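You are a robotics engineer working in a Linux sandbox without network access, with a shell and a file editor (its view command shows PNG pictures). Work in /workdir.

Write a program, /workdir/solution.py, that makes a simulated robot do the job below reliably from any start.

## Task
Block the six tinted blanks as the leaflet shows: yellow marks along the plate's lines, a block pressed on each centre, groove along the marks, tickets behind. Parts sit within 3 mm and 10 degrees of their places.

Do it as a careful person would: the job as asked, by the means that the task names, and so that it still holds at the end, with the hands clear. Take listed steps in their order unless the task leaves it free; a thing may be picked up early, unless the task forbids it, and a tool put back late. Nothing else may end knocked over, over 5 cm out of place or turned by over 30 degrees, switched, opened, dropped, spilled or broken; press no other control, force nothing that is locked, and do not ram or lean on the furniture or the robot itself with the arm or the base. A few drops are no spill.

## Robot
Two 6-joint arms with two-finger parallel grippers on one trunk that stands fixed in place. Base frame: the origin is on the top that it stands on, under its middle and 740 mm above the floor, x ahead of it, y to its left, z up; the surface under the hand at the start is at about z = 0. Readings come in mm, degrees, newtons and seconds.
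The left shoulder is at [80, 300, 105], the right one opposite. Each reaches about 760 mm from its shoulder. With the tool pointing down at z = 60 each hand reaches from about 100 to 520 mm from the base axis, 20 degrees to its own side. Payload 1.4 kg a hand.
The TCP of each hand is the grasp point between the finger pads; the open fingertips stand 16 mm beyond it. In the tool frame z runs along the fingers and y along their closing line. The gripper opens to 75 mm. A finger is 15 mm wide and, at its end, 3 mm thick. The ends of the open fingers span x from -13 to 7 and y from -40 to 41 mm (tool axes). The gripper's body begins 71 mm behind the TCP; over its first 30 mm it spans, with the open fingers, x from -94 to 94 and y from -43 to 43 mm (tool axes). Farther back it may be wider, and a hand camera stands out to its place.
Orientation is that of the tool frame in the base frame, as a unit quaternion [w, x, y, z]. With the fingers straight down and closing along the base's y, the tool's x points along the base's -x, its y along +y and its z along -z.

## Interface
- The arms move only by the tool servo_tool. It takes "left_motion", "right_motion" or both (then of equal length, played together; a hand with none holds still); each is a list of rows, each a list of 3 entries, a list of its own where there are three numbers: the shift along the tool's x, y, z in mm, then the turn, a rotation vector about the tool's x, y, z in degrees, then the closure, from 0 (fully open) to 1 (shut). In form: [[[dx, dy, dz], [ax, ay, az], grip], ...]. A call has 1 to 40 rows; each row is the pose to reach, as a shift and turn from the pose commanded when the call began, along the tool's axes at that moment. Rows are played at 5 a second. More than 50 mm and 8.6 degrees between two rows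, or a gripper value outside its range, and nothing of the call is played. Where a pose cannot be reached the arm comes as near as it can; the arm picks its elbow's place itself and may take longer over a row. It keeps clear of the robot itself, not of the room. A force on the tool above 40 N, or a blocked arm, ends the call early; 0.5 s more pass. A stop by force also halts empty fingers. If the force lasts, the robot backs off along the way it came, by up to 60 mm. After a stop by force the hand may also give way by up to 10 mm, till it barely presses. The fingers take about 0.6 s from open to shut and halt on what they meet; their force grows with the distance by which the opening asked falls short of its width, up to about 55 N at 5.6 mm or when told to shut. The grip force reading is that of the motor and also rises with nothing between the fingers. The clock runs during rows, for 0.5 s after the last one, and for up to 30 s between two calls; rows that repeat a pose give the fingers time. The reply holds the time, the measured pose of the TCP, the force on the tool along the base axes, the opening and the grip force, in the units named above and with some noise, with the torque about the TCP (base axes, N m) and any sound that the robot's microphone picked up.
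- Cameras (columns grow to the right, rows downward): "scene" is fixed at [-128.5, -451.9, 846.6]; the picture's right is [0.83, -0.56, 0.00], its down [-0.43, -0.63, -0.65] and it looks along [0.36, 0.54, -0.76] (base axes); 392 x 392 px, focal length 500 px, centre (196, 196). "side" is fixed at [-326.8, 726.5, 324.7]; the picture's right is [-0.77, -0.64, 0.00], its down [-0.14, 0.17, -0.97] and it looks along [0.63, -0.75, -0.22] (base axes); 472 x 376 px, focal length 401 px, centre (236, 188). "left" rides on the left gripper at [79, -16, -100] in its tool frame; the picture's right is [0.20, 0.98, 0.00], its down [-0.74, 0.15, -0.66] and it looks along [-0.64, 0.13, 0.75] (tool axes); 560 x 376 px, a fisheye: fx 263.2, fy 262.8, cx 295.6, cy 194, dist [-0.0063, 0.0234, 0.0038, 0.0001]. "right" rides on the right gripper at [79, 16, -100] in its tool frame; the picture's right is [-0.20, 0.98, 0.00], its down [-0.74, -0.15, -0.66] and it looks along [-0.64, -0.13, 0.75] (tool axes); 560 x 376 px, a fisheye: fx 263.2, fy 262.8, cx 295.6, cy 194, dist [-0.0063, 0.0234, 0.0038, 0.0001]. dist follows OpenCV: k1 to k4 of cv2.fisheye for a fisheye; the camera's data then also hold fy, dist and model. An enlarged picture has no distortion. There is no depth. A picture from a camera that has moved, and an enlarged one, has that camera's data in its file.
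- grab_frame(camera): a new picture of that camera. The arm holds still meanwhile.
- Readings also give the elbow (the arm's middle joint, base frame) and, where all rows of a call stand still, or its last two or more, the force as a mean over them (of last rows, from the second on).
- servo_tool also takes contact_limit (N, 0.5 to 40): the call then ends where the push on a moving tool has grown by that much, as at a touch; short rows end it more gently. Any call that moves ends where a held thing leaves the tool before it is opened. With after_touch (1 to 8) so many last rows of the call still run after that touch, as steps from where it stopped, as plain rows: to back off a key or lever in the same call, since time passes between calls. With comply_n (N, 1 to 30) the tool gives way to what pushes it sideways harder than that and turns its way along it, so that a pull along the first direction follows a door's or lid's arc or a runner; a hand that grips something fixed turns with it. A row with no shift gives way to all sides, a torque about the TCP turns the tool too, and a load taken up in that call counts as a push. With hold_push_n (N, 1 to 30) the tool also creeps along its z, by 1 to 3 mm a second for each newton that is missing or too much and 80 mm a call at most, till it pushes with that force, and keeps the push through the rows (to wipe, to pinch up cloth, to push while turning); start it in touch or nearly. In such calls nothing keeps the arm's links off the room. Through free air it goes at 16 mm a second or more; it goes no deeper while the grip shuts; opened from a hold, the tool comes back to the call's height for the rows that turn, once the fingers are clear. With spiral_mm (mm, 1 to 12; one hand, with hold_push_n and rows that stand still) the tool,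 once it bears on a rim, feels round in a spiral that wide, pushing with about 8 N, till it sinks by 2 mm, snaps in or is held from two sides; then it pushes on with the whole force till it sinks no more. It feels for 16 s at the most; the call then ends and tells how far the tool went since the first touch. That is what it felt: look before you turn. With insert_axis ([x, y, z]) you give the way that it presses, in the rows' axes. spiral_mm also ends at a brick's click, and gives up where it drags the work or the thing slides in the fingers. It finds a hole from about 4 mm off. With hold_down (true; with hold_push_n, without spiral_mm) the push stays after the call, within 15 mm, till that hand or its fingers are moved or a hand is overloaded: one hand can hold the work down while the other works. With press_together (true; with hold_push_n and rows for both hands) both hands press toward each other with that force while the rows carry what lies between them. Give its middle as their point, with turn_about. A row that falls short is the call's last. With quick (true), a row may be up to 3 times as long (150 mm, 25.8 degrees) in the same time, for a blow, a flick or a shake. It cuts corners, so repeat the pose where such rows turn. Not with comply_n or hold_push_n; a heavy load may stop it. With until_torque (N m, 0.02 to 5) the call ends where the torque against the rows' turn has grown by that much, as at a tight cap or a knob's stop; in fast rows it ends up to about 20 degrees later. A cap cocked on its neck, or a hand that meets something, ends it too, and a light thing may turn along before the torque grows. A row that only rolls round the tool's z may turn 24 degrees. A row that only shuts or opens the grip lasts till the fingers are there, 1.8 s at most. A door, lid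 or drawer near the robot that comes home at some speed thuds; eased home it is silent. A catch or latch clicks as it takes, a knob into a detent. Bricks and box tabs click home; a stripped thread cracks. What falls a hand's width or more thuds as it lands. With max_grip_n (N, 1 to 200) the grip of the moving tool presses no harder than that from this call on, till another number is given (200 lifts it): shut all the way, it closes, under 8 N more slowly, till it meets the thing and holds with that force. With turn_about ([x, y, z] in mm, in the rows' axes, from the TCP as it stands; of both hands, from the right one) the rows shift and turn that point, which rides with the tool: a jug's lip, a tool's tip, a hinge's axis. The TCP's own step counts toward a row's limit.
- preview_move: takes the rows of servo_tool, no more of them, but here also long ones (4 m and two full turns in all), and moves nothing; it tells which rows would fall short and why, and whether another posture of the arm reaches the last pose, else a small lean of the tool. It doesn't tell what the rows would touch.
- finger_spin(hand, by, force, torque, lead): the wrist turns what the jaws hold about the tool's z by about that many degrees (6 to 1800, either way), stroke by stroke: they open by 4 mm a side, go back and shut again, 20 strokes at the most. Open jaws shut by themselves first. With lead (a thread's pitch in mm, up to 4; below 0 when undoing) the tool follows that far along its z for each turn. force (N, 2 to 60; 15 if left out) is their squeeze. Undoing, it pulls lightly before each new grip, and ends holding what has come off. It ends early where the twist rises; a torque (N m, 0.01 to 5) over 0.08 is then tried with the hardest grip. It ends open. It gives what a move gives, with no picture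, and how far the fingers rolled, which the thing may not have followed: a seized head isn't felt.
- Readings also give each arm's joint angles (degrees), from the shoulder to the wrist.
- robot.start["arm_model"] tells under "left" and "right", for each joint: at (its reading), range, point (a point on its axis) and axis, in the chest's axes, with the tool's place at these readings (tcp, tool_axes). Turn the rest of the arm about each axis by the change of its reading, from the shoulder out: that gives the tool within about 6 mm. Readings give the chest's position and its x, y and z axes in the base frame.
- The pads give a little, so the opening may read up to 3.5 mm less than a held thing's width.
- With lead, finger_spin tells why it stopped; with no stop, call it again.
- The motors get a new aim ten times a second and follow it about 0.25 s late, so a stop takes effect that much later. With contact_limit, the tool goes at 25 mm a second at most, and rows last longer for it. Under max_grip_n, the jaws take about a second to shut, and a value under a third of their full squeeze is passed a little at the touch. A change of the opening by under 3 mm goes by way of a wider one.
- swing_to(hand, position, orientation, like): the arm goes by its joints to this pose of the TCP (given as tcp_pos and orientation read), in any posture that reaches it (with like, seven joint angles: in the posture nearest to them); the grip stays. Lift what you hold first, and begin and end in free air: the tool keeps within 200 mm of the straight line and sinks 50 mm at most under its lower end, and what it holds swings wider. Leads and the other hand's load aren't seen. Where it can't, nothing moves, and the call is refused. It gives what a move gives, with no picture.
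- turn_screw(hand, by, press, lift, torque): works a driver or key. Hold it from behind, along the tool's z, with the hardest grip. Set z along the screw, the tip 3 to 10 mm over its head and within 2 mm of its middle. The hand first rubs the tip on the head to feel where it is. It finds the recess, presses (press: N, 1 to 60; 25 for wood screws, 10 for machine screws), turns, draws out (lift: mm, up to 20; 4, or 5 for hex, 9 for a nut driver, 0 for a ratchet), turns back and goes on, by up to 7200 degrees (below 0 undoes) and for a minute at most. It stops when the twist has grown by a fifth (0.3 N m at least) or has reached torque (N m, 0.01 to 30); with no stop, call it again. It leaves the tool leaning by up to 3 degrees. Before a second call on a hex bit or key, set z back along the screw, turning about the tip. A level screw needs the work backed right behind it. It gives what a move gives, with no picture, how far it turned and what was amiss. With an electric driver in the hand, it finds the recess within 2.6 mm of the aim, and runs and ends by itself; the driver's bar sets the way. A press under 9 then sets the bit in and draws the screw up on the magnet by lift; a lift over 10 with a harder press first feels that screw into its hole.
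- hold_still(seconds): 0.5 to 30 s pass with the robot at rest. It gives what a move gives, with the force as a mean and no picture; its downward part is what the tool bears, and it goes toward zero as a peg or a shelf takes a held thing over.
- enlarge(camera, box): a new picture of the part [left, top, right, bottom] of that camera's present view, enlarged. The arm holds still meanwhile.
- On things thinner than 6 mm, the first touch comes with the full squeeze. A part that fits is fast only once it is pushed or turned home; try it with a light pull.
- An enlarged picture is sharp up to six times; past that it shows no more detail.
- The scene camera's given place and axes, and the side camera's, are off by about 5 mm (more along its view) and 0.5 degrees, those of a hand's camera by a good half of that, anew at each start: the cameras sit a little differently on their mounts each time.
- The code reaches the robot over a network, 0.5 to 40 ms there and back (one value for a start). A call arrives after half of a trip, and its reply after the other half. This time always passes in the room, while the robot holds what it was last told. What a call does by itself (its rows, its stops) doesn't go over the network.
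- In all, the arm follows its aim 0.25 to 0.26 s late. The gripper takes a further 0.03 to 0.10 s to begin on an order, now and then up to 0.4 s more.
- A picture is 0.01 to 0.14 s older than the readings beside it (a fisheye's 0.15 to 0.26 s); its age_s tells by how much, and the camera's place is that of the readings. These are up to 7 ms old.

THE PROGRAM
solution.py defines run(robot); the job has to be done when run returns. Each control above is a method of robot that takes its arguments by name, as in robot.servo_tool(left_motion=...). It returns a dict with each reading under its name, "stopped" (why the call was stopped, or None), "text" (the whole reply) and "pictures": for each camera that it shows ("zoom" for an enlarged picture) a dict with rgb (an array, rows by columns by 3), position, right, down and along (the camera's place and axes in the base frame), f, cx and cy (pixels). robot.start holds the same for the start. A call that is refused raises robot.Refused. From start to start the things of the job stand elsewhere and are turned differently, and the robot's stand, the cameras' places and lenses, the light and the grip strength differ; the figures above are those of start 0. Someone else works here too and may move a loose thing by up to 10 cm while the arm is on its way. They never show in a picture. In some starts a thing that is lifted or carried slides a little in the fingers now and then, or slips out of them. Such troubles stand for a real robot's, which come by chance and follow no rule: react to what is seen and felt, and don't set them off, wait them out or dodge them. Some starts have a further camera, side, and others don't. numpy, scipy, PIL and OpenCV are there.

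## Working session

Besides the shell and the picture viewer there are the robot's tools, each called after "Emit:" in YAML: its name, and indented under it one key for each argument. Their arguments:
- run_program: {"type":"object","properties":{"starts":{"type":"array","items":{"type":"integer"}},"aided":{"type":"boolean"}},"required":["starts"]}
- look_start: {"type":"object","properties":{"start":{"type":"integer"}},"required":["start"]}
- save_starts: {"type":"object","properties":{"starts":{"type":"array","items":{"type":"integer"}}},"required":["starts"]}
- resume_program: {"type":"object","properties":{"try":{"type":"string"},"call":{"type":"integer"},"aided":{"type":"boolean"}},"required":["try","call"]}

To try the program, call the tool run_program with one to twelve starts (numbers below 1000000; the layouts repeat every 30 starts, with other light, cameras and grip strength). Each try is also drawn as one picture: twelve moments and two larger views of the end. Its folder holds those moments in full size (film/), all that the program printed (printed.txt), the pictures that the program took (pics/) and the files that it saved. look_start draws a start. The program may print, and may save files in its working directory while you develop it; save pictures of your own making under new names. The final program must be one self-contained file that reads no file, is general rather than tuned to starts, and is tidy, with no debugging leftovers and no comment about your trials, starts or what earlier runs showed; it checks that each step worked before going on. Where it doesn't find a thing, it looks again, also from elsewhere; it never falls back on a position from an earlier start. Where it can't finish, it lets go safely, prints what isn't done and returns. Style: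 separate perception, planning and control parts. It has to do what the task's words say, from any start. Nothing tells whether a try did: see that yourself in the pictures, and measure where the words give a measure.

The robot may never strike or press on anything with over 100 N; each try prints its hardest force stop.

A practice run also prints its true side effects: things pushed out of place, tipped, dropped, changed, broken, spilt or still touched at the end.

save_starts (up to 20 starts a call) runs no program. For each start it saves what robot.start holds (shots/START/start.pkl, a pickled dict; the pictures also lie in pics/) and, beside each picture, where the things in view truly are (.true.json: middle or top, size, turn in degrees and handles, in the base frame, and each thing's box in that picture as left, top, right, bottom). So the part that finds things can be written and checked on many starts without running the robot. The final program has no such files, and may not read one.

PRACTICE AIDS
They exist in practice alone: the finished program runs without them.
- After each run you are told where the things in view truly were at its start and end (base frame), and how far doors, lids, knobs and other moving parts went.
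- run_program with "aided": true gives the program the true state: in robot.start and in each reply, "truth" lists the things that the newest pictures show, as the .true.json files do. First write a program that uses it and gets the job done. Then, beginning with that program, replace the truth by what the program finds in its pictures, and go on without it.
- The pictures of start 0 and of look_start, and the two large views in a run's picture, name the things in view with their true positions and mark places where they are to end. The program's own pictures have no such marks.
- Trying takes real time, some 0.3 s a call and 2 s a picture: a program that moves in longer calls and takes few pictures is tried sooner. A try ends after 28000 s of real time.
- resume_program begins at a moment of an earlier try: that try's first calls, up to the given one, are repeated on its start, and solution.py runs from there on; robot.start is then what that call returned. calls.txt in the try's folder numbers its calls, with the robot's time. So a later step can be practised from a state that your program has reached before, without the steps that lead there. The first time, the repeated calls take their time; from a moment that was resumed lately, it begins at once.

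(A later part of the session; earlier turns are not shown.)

```bash
cd /workdir; cat src/32_scene.py src/34_spot.py src/36_eyes.py
```

```text
@dataclass(eq=False)
class Part:
    """A blank, block or ticket. Its pose is kept relative to the fixture or hand that has it."""

    kind: str
    colour: str
    model: Model
    support: str
    local: np.ndarray
    redness: float = 0.0

    def __str__(self):
        return f"{self.colour} {self.kind}"


class Scene:
    """What is known of the bench: the fixtures, the parts, and how far the joints read off.

    The fixtures' (x, y, yaw) and both arms' joint offsets form one Gaussian estimate.
    """

    SLOTS = {"plate": slice(0, 3), "left board": slice(3, 6), "right board": slice(6, 9),
             "left": slice(9, 15), "right": slice(15, 21)}
    STOCK = {"blank": 6, "block": 6, "ticket": 3}

    def __init__(self):
        self.state = np.zeros(21)
        self.covariance = np.diag([1.0] * 9 + [2.0 ** 2] * 12)
        self.fixtures, self.parts, self.arms = [], [], {}

    def all_of(self, kind):
        return [part for part in self.parts if part.kind == kind]

    def missing(self):
        return [kind for kind, count in self.STOCK.items() if len(self.all_of(kind)) < count]

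    def add_part(self, part):
        """Adds a part and names its tint: by rank, once all of its kind are known."""
        self.parts.append(part)
        if part.kind != "block":
            tints = ["green", "grey", "brown"]
            part.colour = tints[np.searchsorted([-0.18, 0.18], part.redness)]
            ranked = sorted(self.all_of(part.kind), key=lambda other: other.redness)
            if len(ranked) == self.STOCK[part.kind]:
                for rank, other in enumerate(ranked):
                    other.colour = tints[3 * rank // len(ranked)]

    def loosen(self, name, spread):
        slot = self.SLOTS[name]
        self.covariance[slot, slot] += np.diag(np.square(spread))

    def offsets(self, side):
        return self.state[self.SLOTS[side]]

    def frame(self, name, state=None):
        """The true pose of a fixture or of a hand."""
        values = (self.state if state is None else state)[self.SLOTS[name]]
        if name in self.arms:
            return self.arms[name].kinematics.forward(self.arms[name].joints + values)
        return flat(*values)

    def pose(self, part, state=None):
        return self.frame(part.support, state) @ part.local

    def put(self, part, pose, support=None):
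        """Notes a part's pose; without a support it goes with the nearest fixture."""
        part.support = support or min(self.fixtures, key=lambda name: distance(self.frame(name), pose))
        part.local = inverse(self.frame(part.support)) @ pose

    def things(self, state=None):
        """Each fixture and part with its model and pose."""
        return ([(name, FIXTURES[name], self.frame(name, state)) for name in self.fixtures]
                + [(part, part.model, self.pose(part, state)) for part in self.parts])

    def solids(self, state=None):
        """Every solid that can hide something, with its owner."""
        solids = [(owner, solid.at(pose)) for owner, model, pose in self.things(state)
                  for solid in model.solids]
        for side, arm in self.arms.items():
            pose = self.frame(side, state)
            solids += [(side, solid.at(pose)) for solid in hand_solids(round(arm.opening))]
        return solids

    def obstacles(self, but):
        """What a hand must keep clear of, but for the parts named."""
        feet = [ROBOT_FOOT.at(shift(*arm.kinematics.base[:2])) for arm in self.arms.values()]
        return [ROBOT_FOOT, *feet] + [solid.at(pose) for owner, model, pose in self.things()
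                                      if owner not in but for solid in model.solids + model.slab]

    def floors(self, points):
        """The height of whatever would bear a part at each (x, y)."""
        heights = np.zeros(len(points))
        for solid in self.obstacles(but=[part for part in self.parts
                                         if part.kind != "blank" or part.support in self.arms]):
            top = solid.wire[:, 2].max()
            over = solid.clearance(np.c_[points, np.full(len(points), top - 1)]) < 0
            heights[over] = np.maximum(heights[over], top)
        return heights

    def view(self, arm, picture, state=None):
        return View(picture, self.frame(arm.side, state) @ arm.mount, self.solids(state))

    def anchor(self, name, place, arm, picture):
        """Enters a fixture just spotted, if it can be traced there.

        Where it lies in the picture is surer than where it lies on the bench.
        """
        def pixels(state):
            pose = inverse(self.frame(arm.side, state) @ arm.mount) @ self.frame(name, state)
            return picture.project(carry(pose, corners)).ravel()

        before = self.state.copy(), self.covariance.copy(), self.fixtures
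        slot, corners = self.SLOTS[name], [(x, y, PLATE_TOP) for x in (-60, 60) for y in (-60, 60)]
        self.fixtures = [other for other in self.fixtures if other != name] + [name]
        self.state[slot] = place
        self.covariance[slot, :] = self.covariance[:, slot] = 0
        self.loosen(name, (30, 30, 8))
        rates = np.array([pixels(self.state + 0.01 * step) - pixels(self.state)
                          for step in np.eye(len(self.state))]) / 0.01
        self.covariance = np.linalg.inv(np.linalg.inv(self.covariance) + rates @ rates.T / 5.0 ** 2)
        if self.align(arm, picture, name):
            return True
        self.state, self.covariance, self.fixtures = before
        return False

    def align(self, arm, picture, wanted=None):
        """Corrects the estimate by a hand camera's picture, if the fixtures can be traced in it."""
        def place(state):
            to_camera = inverse(self.frame(arm.side, state) @ arm.mount)
            return Edges.join(edges.at(to_camera @ self.frame(name, state))
                              for name, edges in visible.items())

        state = self.state
        for again in (False, True):
            view = self.view(arm, picture, state)
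            visible = {name: view.visible(FIXTURES[name], self.frame(name, state), name, margin=2)
                       for name in self.fixtures}
            owners = np.repeat(self.fixtures, [len(edges) for edges in visible.values()])
            if (owners == wanted).sum() < 60 if wanted else len(owners) < 30:
                return not wanted
            tracer = Tracer(picture, place, self.state, self.covariance)
            fit = tracer.polish(state) if again else tracer.fit()
            state = fit.state
        if fit.share < 0.5 or wanted and fit.found[owners == wanted].mean() < 0.5:
            return False
        self.state, self.covariance = fit.state, (fit.covariance + fit.covariance.T) / 2
        return True


class View:
    """A picture with its camera's true pose, and the solids that may stand in its way."""

    def __init__(self, picture, pose, solids):
        self.picture, self.pose, self.solids = picture, pose, solids
        self.eye, self.to_camera = pose[:3, 3], inverse(pose)

    def pixels(self, points):
        return self.picture.project(carry(self.to_camera, points))

    def sees(self, points, owner=None, margin=1.0, only=None):
        """Which points show; with only, just the solids of those owners count."""
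        seen = self.picture.shows(carry(self.to_camera, points))
        for other, solid in self.solids:
            if only is None or other in only:
                grown = -0.4 if other is owner else margin
                seen[seen] = ~solid.hides(self.eye, points[seen], grown)
        return seen

    def visible(self, model, pose, owner, margin=1.0):
        """The model's edges that would show with the thing at that pose."""
        edges = model.edges.at(pose)
        others = View(self.picture, self.pose, [pair for pair in self.solids if pair[0] != owner])
        seen = edges.facing(self.eye) & others.sees(edges.point, margin=margin)
        ends = edges.point + edges.clear[:, None] * unit(edges.point - self.eye)
        for solid in model.solids:
            seen[seen] = ~solid.at(pose).hides(self.eye, ends[seen], -0.4)
        return model.edges[seen]

    def trace(self, model, pose, spread, part=None):
        """Fits a part near a pose. Gives the new pose, and the share of its edges that show.

        Edges of each colour are counted apart, and the least share is the one given.
        """
        state, covariance = np.zeros(6), np.diag(np.square(spread))
        for again in (False, True):
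            edges = self.visible(model, pose @ twist(state), part)
            if len(edges) < 12:
                return pose, 0.0
            tracer = Tracer(self.picture, lambda s: edges.at(self.to_camera @ pose @ twist(s)),
                            np.zeros(6), covariance)
            fit = tracer.polish(state) if again else tracer.fit()
            state = fit.state
        groups = [fit.found[edges.channel == channel] for channel in np.unique(edges.channel)]
        return pose @ twist(state), min(found.mean() for found in groups if len(found) >= 6)

    def colour(self, points):
        return np.median(self.picture.read(self.picture.balanced, self.pixels(points)[None])[0], axis=0)

    def from_above(self, grid, z):
        """The picture laid onto a grid of (x, y) at a height, and where that grid shows."""
        points = np.dstack([grid, np.full(grid.shape[:2], z)])
        coarse = points[::3, ::3]
        seen = self.sees(coarse.reshape(-1, 3), margin=3, only=("left", "right"))
        seen = seen.reshape(coarse.shape[:2]).repeat(3, 0).repeat(3, 1)[:len(grid), :grid.shape[1]]
        return self.picture.read(self.picture.balanced, self.pixels(points)), seen


def grid_about(centre, half, pitch):
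    xs, ys = (middle + np.arange(-round(h / pitch), round(h / pitch) + 1) * pitch
              for middle, h in zip(centre, np.broadcast_to(half, 2)))
    return np.dstack(np.meshgrid(xs, ys, indexing="ij"))


def high_pass(image, seen, sigma):
    weight = seen.astype(np.float32)
    local = cv2.GaussianBlur(image * weight, (0, 0), sigma)
    return weight * (image - local / (cv2.GaussianBlur(weight, (0, 0), sigma) + 1e-3))


def shade(rgb):
    return np.log(rgb.mean(axis=-1) + 0.05)


def hue(rgb, high, low):
    """By how much the colour channels named high exceed those named low."""
    levels = np.log(rgb + 0.05)
    return levels[..., high].min(axis=-1) - levels[..., low].max(axis=-1)


def inside(x, y, xs, ys):
    return (x > xs[0]) & (x < xs[1]) & (y > ys[0]) & (y < ys[1])


def plate_sketch(x, y):
    """The plate from above, as layers of (height, what to measure, its usual range, drawing)."""
    slab = inside(x, y, *PLATE_OUTLINE) * 1.0
    ink = 0.4 * inside(x, y, (-81, -73), (-48, 48))
    ink += (np.abs(np.abs(x) - 40) < 0.5) * (np.abs(wrap(y, 80)) > 20) * slab
    for row in (y, y + 80):
        ink += inside(x, row, (19, 33), (42.5, 45)) | inside(x, row, (18.5, 21), (33, 45))
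        ink += 0.7 * inside(x, row, (-61, -47), (33, 46))
    return [(PLATE_TOP, shade, 0.15, slab - ink), (PLATE_TOP, lambda c: hue(c, [1], [0]), 0.05, -slab)]


def board_sketch(x, y):
    blanks = sum(np.hypot(x - seat, y) < BLANK_RADIUS for seat in BOARD_SEATS)
    return [(BOARD_SEAT_TOP + BLANK_RIM, shade, 0.6, -1.0 * blanks),
            (LINER_TOP, lambda c: hue(c, [0, 1], [2]), 0.15, inside(x, y, *LINER) * 1.0)]


SKETCHES = {"plate": plate_sketch, "left board": board_sketch,
            "right board": lambda x, y: board_sketch(x, -y)}


BENCH = (330.0, 200.0), (300.0, 600.0)        # middle and half size of the area searched
BESIDE = {"left board": (-30, 200), "right board": (-30, -200)}      # about where, from the plate
PITCH = 2.5


def match_sketch(view, name, grid):
    """For each point of the grid, how well a fixture's sketch matches there, and at which yaw."""
    border, sigma = 56, 5
    fine = grid_about((0, 0), border * PITCH, PITCH / 3)
    layers = []
    for z, measure, usual, _ in SKETCHES[name](fine[..., 0], fine[..., 1]):
        rgb, seen = view.from_above(grid, z)
        layer = np.clip(high_pass(measure(rgb), seen, sigma) / usual, -1, 1)
        layers.append(np.pad(layer, border))
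    yaws, matches = np.arange(-24, 25, 3), []
    for yaw in yaws:
        local = fine @ turn(Z, yaw)[:2, :2]
        match = 0
        for layer, (*_, drawing) in zip(layers, SKETCHES[name](local[..., 0], local[..., 1])):
            drawing = cv2.resize(drawing.astype(np.float32), (2 * border + 1,) * 2,
                                 interpolation=cv2.INTER_AREA)
            drawing -= cv2.GaussianBlur(drawing, (0, 0), sigma)
            match = match + cv2.matchTemplate(layer, drawing, cv2.TM_CCOEFF_NORMED) / len(layers)
        matches.append(match)
    return np.max(matches, axis=0), yaws[np.argmax(matches, axis=0)]


def spot_fixture(view, name, centre):
    """The best match of one fixture near a point: (match, (x, y, yaw))."""
    grid = grid_about(centre, 240, PITCH)
    match, yaw = match_sketch(view, name, grid)
    cell = np.unravel_index((match * (np.abs(grid - centre).max(axis=-1) < 120)).argmax(), match.shape)
    return float(match[cell]), (*grid[cell], yaw[cell])


def spot_fixtures(view):
    """The best match of the plate with a board on either side: {name: (x, y, yaw)}."""
    grid = grid_about(*BENCH, PITCH)
    maps = {name: match_sketch(view, name, grid) for name in SKETCHES}
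    window = np.array([300.0, 150.0])
    total = maps["plate"][0].copy()
    for name, offset in BESIDE.items():
        nearby = ndimage.maximum_filter(maps[name][0], (window / PITCH).astype(int))
        total += ndimage.shift(nearby, -np.divide(offset, PITCH), order=0)
    cells = {"plate": np.unravel_index(total.argmax(), total.shape)}
    for name, offset in BESIDE.items():
        near = (np.abs(grid - grid[cells["plate"]] - offset) <= window / 2).all(axis=-1)
        cells[name] = np.unravel_index((maps[name][0] * near).argmax(), total.shape)
    return {name: (*grid[cell], maps[name][1][cell]) for name, cell in cells.items()}


def spot_discs(view, centre, half, z, measure, radius):
    """The middles (x, y) of the patches of about that radius in which the measure is high."""
    pitch = radius / 8
    grid = grid_about(centre, half + 2 * radius, pitch)
    rgb, seen = view.from_above(grid, z)
    level, seen = np.clip(measure(rgb), 0, 1), seen.astype(np.float32)
    away = np.linalg.norm(grid_about((0, 0), 2 * radius, pitch), axis=-1) / radius

    def mean(mask):
        kernel = mask.astype(np.float32) / mask.sum()
        return cv2.filter2D(level * seen, -1, kernel) / np.maximum(cv2.filter2D(seen, -1, kernel), 0.6)

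    contrast = mean(away < 0.95) - mean((away > 1.2) & (away < 1.7))
    peaks = (contrast > 0.35) & (contrast == ndimage.maximum_filter(contrast, 15))
    return [point for point in grid[peaks] if np.abs(point - centre).max() < half]


def darkness(rgb):
    return (0.55 - rgb.mean(axis=-1)) / 0.2


def block_colour(colour):
    high, low = ([0], [1, 2]) if colour == "red" else ([2], [0, 1])
    return lambda rgb: (hue(rgb, high, low) - 0.15) / 0.25


def redness_at(view, kind, pose):
    if kind == "blank":
        points = [(x, y, BLANK_TOP - 1) for x in range(-18, 19, 4) for y in (-17, -13, 13, 17)]
    else:
        points = [(x, 0, TICKET_HEIGHT - 3) for x in range(-26, 27, 2)]
    points = carry(pose, points)
    seen = view.sees(points, only=("left", "right"))
    return float(hue(view.colour(points[seen] if seen.any() else points), [0], [1]))


def best_trace(view, model, guesses, spread, part=None):
    """The pose that traces best from several guesses, or None if none of them does."""
    traces = [view.trace(model, guess, spread, part) for guess in guesses]
    pose, share = max(traces, key=lambda trace: trace[1])
    return pose if share > model.enough else None


# How far a part may be from where it is thought to be, along and about its own axes.
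STANDING_SPREADS = {"blank": (3, 3, 0.6, 0.5, 0.5, 8), "block": (3, 3, 0.6, 0.5, 0.5, 8),
                    "ticket": (1.5, 1, 0.8, 2, 0.5, 1)}
HELD_SPREADS = {"blank": (1.5, 1.5, 1.5, 3, 3, 3), "block": (1.5, 1.5, 1.5, 3, 3, 3),
                "ticket": (1.8, 0.5, 1.5, 0.8, 3, 0.8)}
TICKET_STANDS = ([("left board", flat(x, HOLDER_Y, -90, BOARD_TOP)) for x in BOARD_HOLDERS]
                 + [("plate", flat(SLOT_X, y, -90, PLATE_TOP)) for y in COLUMNS.values()])


def between_pads(local, kind, contact):
    """A part's pose in the hand, once the pads have centred it and squared its sides."""
    if kind == "ticket":
        spin = Rotation.align_vectors([Y * np.sign(local[1, 1])], [local[:3, 1]])[0]
    else:
        spin = Rotation.align_vectors([local[:3, 2] * (1, 0, 1)], [local[:3, 2]])[0]
    squared = twist(np.r_[carry(local, contact * Z) * (1, 0, 1), 0, 0, 0])
    squared[:3, :3] = spin.as_matrix() @ local[:3, :3]
    return squared @ shift(z=-contact)


def trace_standing(view, kind, model, guesses, part=None):
    """The level pose of a part that stands at about one of the guesses, or None.

    A ticket may lean either way in its slot, which tells its place better than the trace does.
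    """
    leans = (0, -3.5, 3.5) if kind == "ticket" else (0,)
    pose = best_trace(view, model, [guess @ turn(X, lean) for guess in guesses for lean in leans],
                      STANDING_SPREADS[kind], part)
    if pose is None:
        return None
    return guesses[0] if kind == "ticket" else flat(*pose[:2, 3], yaw_of(pose), guesses[0][2, 3])


def trace_held(view, part, hand):
    """The pose of a part between the fingers, in which it may have slid, or None."""
    local = between_pads(part.local, "ticket", TICKET_HEIGHT - 9) if part.kind == "ticket" else part.local
    for widening in (1, 3):
        pose = best_trace(view, part.model, [hand @ local], np.multiply(HELD_SPREADS[part.kind], widening), part)
        if pose is not None:
            return pose
    return None


class Eyes:
    """Takes the pictures and keeps the scene up to date with them."""

    def __init__(self, robot, scene):
        self.robot, self.scene = robot, scene

    def fixed_view(self, camera):
        picture = Picture(self.robot.grab_frame(camera=camera)["pictures"][camera])
        return View(picture, picture.pose, [])

    def grab(self, arm):
        picture = Picture(self.robot.grab_frame(camera=arm.side)["pictures"][arm.side])
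        if not arm.calibrated and not arm.load and arm.opening > 60:
            self.calibrate(arm, picture)
        return picture

    def zoom(self, view, arm, points):
        """A closer view of these points, taken from where the view was."""
        wide, pixels = view.picture, view.pixels(points)
        size = np.array([wide.width, wide.height])
        half = np.clip(np.ptp(pixels, axis=0).max() / 2 + 16, 45, size.min() / 2)
        middle = np.clip((pixels.min(axis=0) + pixels.max(axis=0)) / 2, half, size - half)
        box = np.r_[middle - half, middle + half].round().astype(int).tolist()
        close = Picture(self.robot.enlarge(camera=arm.side, box=box)["pictures"]["zoom"], wide.white)
        return View(close, view.pose @ inverse(wide.pose) @ close.pose, view.solids)

    def calibrate(self, arm, picture):
        """Finds how the camera sits on its hand, by the outline of the open fingers."""
        def mount(state):
            return shift(*state[:3]) @ arm.mount @ twist(np.r_[0, 0, 0, state[3:]])

        edges = finger_edges(arm.opening, arm.sign)
        close = self.zoom(View(picture, arm.mount, []), arm, edges.point).picture
        fit = Tracer(close, lambda state: edges.at(inverse(mount(state))), np.zeros(6),
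                     np.diag(np.square([3.5] * 3 + [0.3] * 3))).fit()
        if fit.share > 0.7:
            arm.mount, arm.calibrated = mount(fit.state), True

    def find_fixture(self, arm, name, centre):
        """Adds a fixture to the scene, if it can be made out near a point."""
        picture = self.grab(arm)
        match, place = spot_fixture(self.scene.view(arm, picture), name, centre)
        return match > 0.2 and self.scene.anchor(name, place, arm, picture)

    def look(self, arm):
        """A view by a hand's camera, with the hand's true pose brought up to date."""
        for _ in range(2):
            picture = self.grab(arm)
            if self.scene.align(arm, picture):
                return self.scene.view(arm, picture)
            self.scene.loosen(arm.side, np.full(6, 1.0))
        raise Setback(f"the {arm.side} camera cannot make out the plate or a board")

    def close_on(self, view, arm, parts):
        points = [carry(self.scene.pose(part), part.model.edges.point) for part in parts]
        return self.zoom(view, arm, np.concatenate(points))

    def follow(self, arm, *parts):
        """Looks, and measures anew these parts, held or standing. Each has to be near its place."""
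        parts, view = [part for part in parts if part], self.look(arm)
        close = self.close_on(view, arm, parts)
        for part in parts:
            if not self.measure(close, part):
                raise Setback(f"the {part} is not where it was", part)

    def measure(self, view, part):
        """Traces a known part anew. Tells whether it shows about where it was."""
        if part.support in self.scene.arms:
            pose = trace_held(view, part, self.scene.frame(part.support))
        else:
            pose = trace_standing(view, part.kind, part.model, [self.scene.pose(part)], part)
        if pose is not None:
            self.scene.put(part, pose, part.support)
        return pose is not None

    def discover(self, view, arm, centre, half):
        """Adds to the scene the parts that stand within half of a point and are not yet known."""
        searches = [("blank", None, BLANK, darkness, BLANK_RADIUS, BLANK_RIM)]
        searches += [("block", colour, model, block_colour(colour), 11, 7) for colour, model in BLOCKS.items()]
        for kind, colour, model, measure, radius, height in searches:
            for spot in spot_discs(view, centre, half, 22, measure, radius):
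                for point in self.footings(view, np.r_[spot, 22], height):
                    if self.is_known(kind, point, 1.2 * radius):
                        break
                    guesses = [flat(*point[:2], yaw, point[2]) for yaw in range(0, 180, 20)]
                    if self.identify(view, arm, kind, colour, model, guesses):
                        break
        for name, local in TICKET_STANDS:
            if name in self.scene.fixtures:
                pose = self.scene.frame(name) @ local
                shows = view.sees(carry(pose, [(x, 0, 45) for x in (-25, 0, 25)]), only=self.scene.arms)
                if distance(pose, shift(*centre)) < half and shows.all():
                    if not self.is_known("ticket", pose[:3, 3], 15):
                        self.identify(view, arm, "ticket", None, TICKET, [pose])

    def footings(self, view, spot, height):
        """Where a part could stand that shows at a spot, this high over its underside."""
        levels = np.arange(31.0, -1, -0.5)
        shares = (levels + height - view.eye[2]) / (spot[2] - view.eye[2])
        points = view.eye[:2] + shares[:, None] * (spot - view.eye)[:2]
        floors = self.scene.floors(points)
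        return np.c_[points, floors][(floors >= levels) & (floors < levels + 0.5)]

    def is_known(self, kind, point, within):
        return any(distance(self.scene.pose(part), shift(*point)) < within
                   for part in self.scene.parts if part.kind == kind)

    def identify(self, view, arm, kind, colour, model, guesses):
        """Looks closely at a place, and adds the part if it is there."""
        close = self.zoom(view, arm, carry(guesses[0], model.edges.point))
        pose = trace_standing(close, kind, model, guesses)
        if pose is None:
            return False
        part = Part(kind, colour, model, "plate", pose)
        if kind != "block":
            part.redness = redness_at(close, kind, pose)
        self.scene.put(part, pose)
        self.scene.add_part(part)
        view.solids += [(part, solid.at(pose)) for solid in model.solids]
        return True
```

```bash
cd /workdir; cat src/40_plan.py src/50_control.py src/60_handle.py
```

```text
# ======================================================================================
# Planning
# ======================================================================================

JOINT_ROOM = 3.0          # degrees to keep from the joints' ends


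def upright(point, heading, lean):
    """A hand at a point, fingers down, then leaning by so much toward a heading."""
    return shift(*point) @ turn(Z, heading) @ turn(Y, -lean) @ DOWN


def raised(arm, pose, height):
    """The posture over a pose at a height, leaning outward as far as the reach demands."""
    x, y, _ = pose[:3, 3]
    sideways = turn(Z, arm.kinematics.azimuth((x, y)))[:3, 1]
    options = [shift(x, y, height) @ turn(sideways, -lean) @ shift(*-pose[:3, 3]) @ pose
               for lean in range(0, 46, 2)]
    postures, room = arm.solve(options)
    return postures[np.argmax(np.minimum(room, JOINT_ROOM - 1))]


def route(arm, goal):
    """Postures from where the arm is to a pose, by way of a height that clears the bench."""
    start, load = arm.pose, arm.load
    safe = 135.0 if load and load.kind == "ticket" else 100.0
    if distance(start, goal) < 12 and np.linalg.norm(untwist(inverse(start) @ goal)[3:]) < 10:
        safe = max(start[2, 3], goal[2, 3])

    def column(pose):
        heights = np.linspace(pose[2, 3], max(safe, pose[2, 3]), 2 + int(max(0, safe - pose[2, 3]) / 20))
        return [raised(arm, pose, height) for height in heights]

    up, down = column(start)[1:], column(goal)[::-1]
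    across = np.linspace(up[-1], down[0], 2 + int(np.abs(down[0] - up[-1]).max() / 12))[1:-1]
    poses = arm.kinematics.forward(across + arm.scene.offsets(arm.side))
    across = [posture if pose[2, 3] > safe - 3 else raised(arm, pose, safe)
              for posture, pose in zip(across, poses)]
    return up + across + down


def viewpoint(arm, point, away, swing=0.0):
    """A pose from which the camera sees a point clear of the fingers, or None."""
    heading = arm.kinematics.azimuth(point) + swing
    sight = arm.mount[:3, 3] + away * unit([-0.45, 0.12 * arm.sign, 1])
    poses = [upright(point, heading, lean) @ shift(*-sight) for lean in range(0, 41, 4)]
    room = arm.solve(poses)[1]
    return next((pose for pose, free in zip(poses, room) if free > JOINT_ROOM and pose[2, 3] > 95), None)


def parking(arm, work_y):
    """A drawn-in pose clear of the other hand's work, and no farther out, where a wall may be."""
    base = arm.kinematics.base
    outward = np.clip(arm.sign * (work_y - base[1]) + 300, 0, 160)
    heading = arm.sign * np.degrees(np.arcsin(outward / 190))
    return upright(carry(flat(*base[:2], heading), (190, 0, 150)), heading, 0)


@dataclass
class Handling:
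    """How a kind of part is held. Heights are over the part's underside."""

    width: float             # between the pads
    opening: float           # of the fingers, to go round it
    squeeze: float           # newtons
    contact: float           # height of the middle of the pads' touch
    tips: float              # height of the fingertips
    slack: float             # by how much the grasp may be off, sideways or in height
    bend: float              # of the elbow, below which it gets hard to set the part down exactly
    headings: tuple          # of the hand about the part, each with its cost
    offsets: tuple = (0,)    # along the part's x


HANDLING = {
    "blank": Handling(55.0, 67.0, 30.0, 2.7, -6.0, 2.8, 65, tuple(
        (quarter + skew, abs(skew) / 8) for quarter in range(0, 360, 90) for skew in (0, -8, 8))),
    "block": Handling(15.0, 28.0, 55.0, 10.0, 5.3, 2.2, 80, tuple((heading, 0) for heading in range(0, 360, 15))),
    "ticket": Handling(1.1, 14.0, 30.0, 41.0, 32.0, 2.5, 75, ((0, 0), (180, 0)), (0, -10, 10, -20, 20)),
}
HOVER = 25.0


@dataclass
class Plan:
    cost: float
    arm: object
    grip: np.ndarray         # the hand in the part's frame
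    flip: np.ndarray         # the part in its place's frame


@lru_cache(maxsize=None)
def grips(kind):
    """The ways to hold a kind of part: the hand's poses in the part's frame, and their costs."""
    how, poses, costs = HANDLING[kind], [], []
    for (heading, cost), offset, lean in itertools.product(how.headings, how.offsets, range(-15, 36, 5)):
        across = lean / 15 if kind == "block" else -1.0
        sine, cosine = np.sin(np.radians(lean)), np.cos(np.radians(lean))
        corner = max((7 - across) * sine, (-5 - across) * sine)
        along = FINGER_END - (how.contact - how.tips - corner) / cosine
        poses.append(upright((offset, 0, how.contact), heading, lean) @ shift(-across, 0, -along))
        costs.append(cost + abs(offset) / 10 + (lean / (14 if lean > 0 else 7)) ** 2)
    return np.array(poses), np.array(costs)


def reach_costs(arm, poses, bend=45):
    """What it costs an arm to work at each pose and to hover over it; infinite out of reach."""
    postures, room = arm.solve(poses)
    room = np.minimum(room, arm.solve(shift(z=HOVER) @ poses)[1])
    stretch = np.maximum(0, bend - postures[:, Kinematics.ELBOW]) / 15
    return np.where(room > JOINT_ROOM, np.maximum(0, 8 - room) / 4 + stretch ** 2, np.inf)


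def crowding_cost(pose, opening, obstacles):
    """What it costs to have a hand at a pose among the obstacles; infinite if they touch."""
    gap = np.inf
    for solid in hand_solids(opening) + [CAMERA_BRACKET]:
        solid = solid.at(pose)
        low, high = solid.wire.min(axis=0) - 10, solid.wire.max(axis=0) + 10
        for other in obstacles:
            if (other.wire.max(axis=0) > low).all() and (other.wire.min(axis=0) < high).all():
                gap = min(gap, solid.gap(other))
    return np.maximum(0, 8 - gap) ** 2 / 8 if gap > 1.5 else np.inf


def plan_transfer(scene, part, goal, arms, ignore=()):
    """The cheapest way to take a part from where it is to a goal, or None."""
    source, how = scene.pose(part), HANDLING[part.kind]
    poses, costs = grips(part.kind)
    flips = [np.eye(4)] if part.kind == "ticket" else [np.eye(4), turn(Z, 180)]
    options = []
    for arm in arms:
        picking = costs + reach_costs(arm, source @ poses) + (0 if arm.side == "left" else 1)
        usable = np.isfinite(picking)
        for flip in flips if usable.any() else ():
            total = picking[usable] + reach_costs(arm, goal @ flip @ poses[usable], how.bend)
            options += [Plan(cost, arm, grip, flip) for cost, grip in zip(total, poses[usable])]
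    obstacles, best = scene.obstacles(but=(part, *ignore)), None
    for plan in sorted(options, key=lambda plan: plan.cost):
        if plan.cost >= (best.cost if best else np.inf):
            break
        for pose in (source, goal @ plan.flip):
            plan.cost += crowding_cost(pose @ plan.grip, how.opening, obstacles)
        if plan.cost < (best.cost if best else np.inf):
            best = plan
    return best


# ======================================================================================
# Control
# ======================================================================================

def reported_pose(reply, side):
    pose = shift(*reply[f"{side}_tcp_pos"])
    pose[:3, :3] = Rotation.from_quat(np.roll(reply[f"{side}_orientation"], -1)).as_matrix()
    return pose


class Arm:
    """One arm. Poses are true ones: the scene's joint offsets turn them into readings.

    The joints are springs with friction, so each is aimed a little past where it is to stop.
    By how much is learnt on the way, as a sag plus the friction against the motion.
    """

    FRICTION = (0.23, 0.7, 0.55, 0.62, 0.42, 0.4)                  # degrees, to begin with
    STIFFNESS = np.array([1.4, 1.4, 1.4, 0.25, 0.18, 0.18])        # N m per degree
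    FULL_OPENING = 75.0

    def __init__(self, robot, side, scene):
        self.robot, self.side, self.scene = robot, side, scene
        self.sign = 1 if side == "left" else -1
        self.kinematics = Kinematics(robot.start, side)
        self.mount = (inverse(reported_pose(robot.start, side))
                      @ Picture(robot.start["pictures"][side]).pose)
        self.calibrated, self.closure = False, 0.0
        self.sag, self.friction = np.zeros(6), np.array(self.FRICTION)
        self.note(robot.start)
        self.aimed = self.joints
        scene.arms[side] = self

    @property
    def pose(self):
        return self.scene.frame(self.side)

    @property
    def load(self):
        return next((part for part in self.scene.parts if part.support == self.side), None)

    def note(self, reply):
        """Takes in a reply's readings."""
        angles = np.array(reply[f"{self.side}_joint angles"])[Kinematics.JOINTS]
        self.joints = self.kinematics.solve(reported_pose(reply, self.side), seed=angles)[0][0]
        self.opening = reply[f"{self.side}_grip_width"]
        self.force = np.array(reply.get(f"{self.side}_mean force", reply[f"{self.side}_contact_force"]))

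    def solve(self, poses):
        return self.kinematics.solve(poses, self.scene.offsets(self.side))

    def rates(self, joints, point):
        return self.kinematics.rates(joints + self.scene.offsets(self.side), point)

    def aim(self, aims, **options):
        """Plays one row for each aim of the joints."""
        for first in range(0, len(aims), 22):
            batch, before = np.array(aims[first:first + 22]), self.joints
            to_tool = inverse(self.kinematics.forward(self.aimed))
            steps = [untwist(to_tool @ pose) for pose in self.kinematics.forward(batch)]
            rows = [[step[:3].tolist(), step[3:].tolist(), self.closure] for step in steps]
            try:
                reply = self.robot.servo_tool(**{f"{self.side}_motion": rows}, **options)
            except self.robot.Refused as refusal:
                self.aimed = self.joints
                raise Setback(f"a move of the {self.side} arm was refused: {refusal}") from None
            self.note(reply)
            moved = np.abs(self.joints - before).max()
            self.scene.loosen(self.side, np.full(6, min(0.15, moved) + min(0.7, 0.015 * moved)))
            trouble = reply["stopped"] or next((key for key in reply if "out of reach" in key), None)
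            self.aimed = self.joints if trouble else batch[-1]
            if trouble:
                raise Setback(f"the {self.side} arm stopped: {trouble}")

    def follow(self, postures, pace=1.0, free=True):
        """Moves the joints through the postures. A move in free air teaches how they lag."""
        forward = self.kinematics.forward
        aims, here, run = [], self.joints, np.zeros(6)
        for posture in postures:
            change = (posture - here) * (np.abs(posture - here) > 0.12)
            run = np.where(run * change < 0, change, run + change)
            step = untwist(inverse(forward(here)) @ forward(posture))
            turned = max(np.linalg.norm(step[3:]), np.abs(posture - here).max())
            count = 1 + int(max(np.linalg.norm(step[:3]) / 32, turned / 6) / pace)
            aims += list(np.linspace(here, posture, count + 1)[1:] + self.sag + np.sign(run) * self.friction)
            here = posture
        self.aim(aims + [aims[-1]])
        if free:
            short = np.clip(here - self.joints, -1.5, 1.5) * (np.abs(run) > 1.2)
            self.sag += 0.3 * short
            self.friction = np.clip(self.friction + 0.08 * short * np.sign(run), 0.1, 1.5)

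    def move(self, pose, **manner):
        """Goes straight to a pose nearby."""
        here = self.pose
        step = untwist(inverse(here) @ pose)
        shares = np.linspace(0, 1, 2 + int(np.linalg.norm(step[:3]) / 25))[1:]
        self.follow(self.solve([here @ twist(share * step) for share in shares])[0], **manner)

    def travel(self, pose):
        """Goes up, across over everything on the bench, and down to a pose."""
        self.follow(route(self, pose))

    def trim(self, pose, point):
        """The turns of shoulder and wrist that take a point of the hand where it is at a pose.

        They also bring the hand's heading there. Base and elbow stay: their steps are coarse.
        """
        used, turns = [Kinematics.SHOULDER, *Kinematics.WRIST], np.zeros(6)
        for _ in range(3):
            here = self.kinematics.forward(self.joints + turns + self.scene.offsets(self.side))
            spin = Rotation.from_matrix(pose[:3, :3] @ here[:3, :3].T).as_rotvec()
            error = np.r_[carry(pose, point) - carry(here, point), spin[2]]
            rates = self.rates(self.joints + turns, carry(here, point))[np.ix_(used, [0, 1, 2, 5])]
            turns[used] += np.degrees(np.linalg.solve(rates.T, error))
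        return turns

    def misaim(self, pose, point):
        """By about how many mm each wrist joint keeps a point of the hand from a pose."""
        return self.trim(pose, point) * (0, 0, 0, 4.3, 3.0, 0.6)

    def poise(self, pose, point, height):
        """Goes to the posture from which the shoulder alone lowers a point of the hand to a pose."""
        postures, room = self.solve(pose)
        if room[0] < 0.5:
            raise Setback(f"the {self.side} hand cannot reach the pose that it needs")
        lever = self.rates(postures[0], carry(pose, point))[Kinematics.SHOULDER, 2]
        postures[0, Kinematics.SHOULDER] += np.degrees(height / lever)
        self.follow(postures, pace=0.4)

    def nudge(self, pose, point, within, height=None):
        """Taps the wrist joints until the shoulder alone can take a point of the hand to a pose.

        A joint jumps when it breaks free, so it gets short taps that grow until it moves.
        With a height, the point is kept about that far over the pose meanwhile.
        """
        rest, extra, last = self.joints + self.sag, np.zeros(6), np.zeros(6)
        for _ in range(8):
            if height and (carry(self.pose, point) - carry(pose, point))[2] < 0.6 * height:
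                self.swing(shift(z=height) @ pose, point)
                rest = self.joints + self.sag
            turns = np.clip(self.trim(pose, point), -0.55, 0.55) * (np.abs(self.misaim(pose, point)) > within)
            if not turns.any():
                return
            extra *= turns * last > 0
            before, last = self.joints, turns
            rest[Kinematics.WRIST] = (before + self.sag)[Kinematics.WRIST]
            self.aim([rest, rest + 2 * turns + np.sign(turns) * (self.friction + 0.15 + extra), rest + turns])
            extra += 0.2 * (np.abs(self.joints - before) < 0.4 * np.abs(turns))

    def swing(self, pose, point):
        """Raises or lowers a point of the hand to its height at a pose, by the shoulder alone."""
        turns = self.trim(pose, point) * np.eye(6)[Kinematics.SHOULDER]
        self.follow([self.joints + turns], pace=0.12, free=False)

    def push(self, force, point, seconds=0.4):
        """Winds up the joints so that a point of the hand presses straight down. Zero eases off."""
        torques = -force * self.rates(self.joints, carry(self.pose, point))[:, 2] / 1000
        aims = np.linspace(self.aimed, self.joints + self.sag + torques / self.STIFFNESS, 5)[1:]
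        self.aim([*aims] + [aims[-1]] * round(5 * seconds))

    def set_opening(self, opening):
        """The fingers take this opening during the next move."""
        self.closure = float(np.clip(1 - opening / self.FULL_OPENING, 0, 1))

    def grip(self, opening, **options):
        self.set_opening(opening)
        self.aim([self.joints + self.sag] * 3, **options)


class Handler:
    """Picks up and sets down parts, steering each step by the hand's camera.

    A goal is a function that gives a part's pose to be, as the estimate now has it.
    """

    PRESS = 24.0             # newtons on a block

    def __init__(self, scene, eyes):
        self.scene, self.eyes = scene, eyes

    def pick(self, part, plan):
        arm, how = plan.arm, HANDLING[part.kind]
        point = carry(inverse(plan.grip), (0, 0, how.contact))

        def grasp(height=0.0):
            return shift(z=height) @ self.scene.pose(part) @ plan.grip

        arm.set_opening(how.opening)
        arm.travel(grasp(HOVER))
        self.eyes.follow(arm, part)
        if distance(arm.pose, grasp()) > 2.5:
            arm.move(grasp(HOVER - 4), pace=0.5)
        arm.move(grasp(1), pace=0.4, free=False)
        for _ in range(4):
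            self.eyes.follow(arm, part)
            miss = carry(arm.pose, point) - carry(grasp(), point)
            if max(np.linalg.norm(miss[:2]), abs(miss[2])) < how.slack:
                break
            arm.nudge(grasp(), point, 0.9)
            if abs(miss[2]) > 1.2:
                arm.swing(shift(z=-np.sign(miss[2])) @ grasp(), point)
        if np.linalg.norm(miss) > 5:
            raise Setback(f"the fingers do not get round the {part}")
        arm.grip(0, max_grip_n=how.squeeze)
        if not self.holds(arm, part):
            raise Setback(f"the fingers missed the {part}")
        self.scene.put(part, self.scene.pose(part), arm.side)
        part.local = between_pads(part.local, part.kind, how.contact)
        arm.move(shift(z=HOVER) @ arm.pose, pace=0.4)
        self.eyes.follow(arm, part)

    @staticmethod
    def holds(arm, part):
        return -4.5 < arm.opening - HANDLING[part.kind].width < 1.5

    @staticmethod
    def hand_for(arm, pose, lead=(0, 0, 0)):
        """The hand's pose with its load at a pose, and where in the hand the load's lead lies."""
        return pose @ inverse(arm.load.local), carry(arm.load.local, lead)

    def height(self, part, pose, lead=(0, 0, 0)):
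        return (carry(self.scene.pose(part), lead) - carry(pose, lead))[2]

    def place(self, arm, goal, base=None):
        """Sets the held part at its goal. A block has a base, the blank that it goes on."""
        part = arm.load
        arm.travel(self.hand_for(arm, shift(z=HOVER + 5) @ goal())[0])
        self.eyes.follow(arm, part, base)
        if base:
            self.stick(arm, goal, base)
        else:
            self.insert(arm, goal)
        self.release(arm, goal())
        self.eyes.follow(arm, part, base)

    def steer(self, arm, goal, lead, within, base=None):
        """Brings the held part's lead over a goal, so that the shoulder alone can lower it there."""
        part, height = arm.load, 13.0 if base else 10.0
        for attempt in range(8):
            target = self.hand_for(arm, goal(), lead)
            if attempt == 0 or np.abs(arm.misaim(*target)).max() > 6:
                arm.poise(*target, height)
            else:
                arm.nudge(*target, 0.7 * within, height)
            self.eyes.follow(arm, part, base)
            if np.abs(arm.misaim(*self.hand_for(arm, goal(), lead))).max() < within * (1 + attempt / 6):
                return
        raise Setback(f"the {part} could not be steered over its place")

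    def stick(self, arm, goal, base):
        """Presses a block onto its blank. The pad takes at the first touch, so it aims well."""
        part = arm.load
        self.steer(arm, goal, (0, 0, 0), 0.55, base)
        try:
            arm.swing(*self.hand_for(arm, shift(z=-3) @ goal()))
            self.press(arm, part)
        except Setback:
            self.release(arm, goal())        # lifting it now would lift the blank as well
            raise

    def press(self, arm, part):
        force = self.PRESS
        for _ in range(4):
            arm.push(force, part.local[:3, 3], seconds=2)
            felt = arm.force[2]
            if felt > self.PRESS - 4:
                break
            force += min(5, self.PRESS - felt)
        arm.push(0, part.local[:3, 3])
        if felt < self.PRESS / 2:
            raise Setback(f"the {part} met nothing to be pressed on")

    def insert(self, arm, goal):
        """Lowers a blank between its pins, or a ticket into its slot with one corner first."""
        part = arm.load
        if part.kind == "ticket":
            near = np.sign(part.local[0, 0])
            lead, tilt, depth, within = near * TICKET_HALF * X, near * 2.0, SLOT_TOP - PLATE_TOP, 0.35
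        else:
            lead, tilt, depth, within = np.zeros(3), 0.0, PIN_TOP - PLATE_SEAT_TOP - 2, 0.7
        for aside in [(0, 0), (0, 0), (0, 0.6), (0, -0.6), (0.7, 0), (-0.7, 0)]:
            entry = shift(*aside, depth) @ shift(*lead) @ turn(Y, tilt) @ shift(*-lead)
            self.steer(arm, lambda: goal() @ entry, lead, within)
            arm.swing(*self.hand_for(arm, shift(z=-6.5) @ goal() @ entry, lead))
            self.eyes.follow(arm, part)
            if self.height(part, goal() @ entry, lead) < -1.5 and self.sink(arm, goal):
                return
            arm.move(self.hand_for(arm, shift(z=14) @ goal() @ entry)[0], pace=0.3, free=False)
            self.eyes.follow(arm, part)
        raise Setback(f"the {part} does not go into its place")

    def sink(self, arm, goal):
        """Lets a part that has entered its place go all the way down. Tells whether it did."""
        for beyond in (1, 3, 6):
            if self.height(arm.load, goal()) < 1.5:
                return True
            arm.move(self.hand_for(arm, shift(z=-beyond) @ goal())[0], pace=0.15, free=False)
            self.eyes.follow(arm, arm.load)
        return self.height(arm.load, goal()) < 1.5

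    def release(self, arm, pose):
        """Opens the fingers and rises, leaving the held part at about a pose."""
        part = arm.load
        self.scene.put(part, pose)
        self.withdraw(arm, part)

    @staticmethod
    def withdraw(arm, part):
        arm.grip(HANDLING[part.kind].opening)
        arm.move(shift(z=HOVER) @ arm.pose, pace=0.5)

    def put_back(self, arm, origin):
        """Returns the held part to where it came from: by sight if it can, else by the readings."""
        try:
            self.place(arm, origin)
        except Setback:
            if arm.load:
                hand = self.hand_for(arm, origin())[0]
                arm.travel(shift(z=HOVER) @ hand)
                arm.move(hand, pace=0.2, free=False)
                self.release(arm, origin())
```

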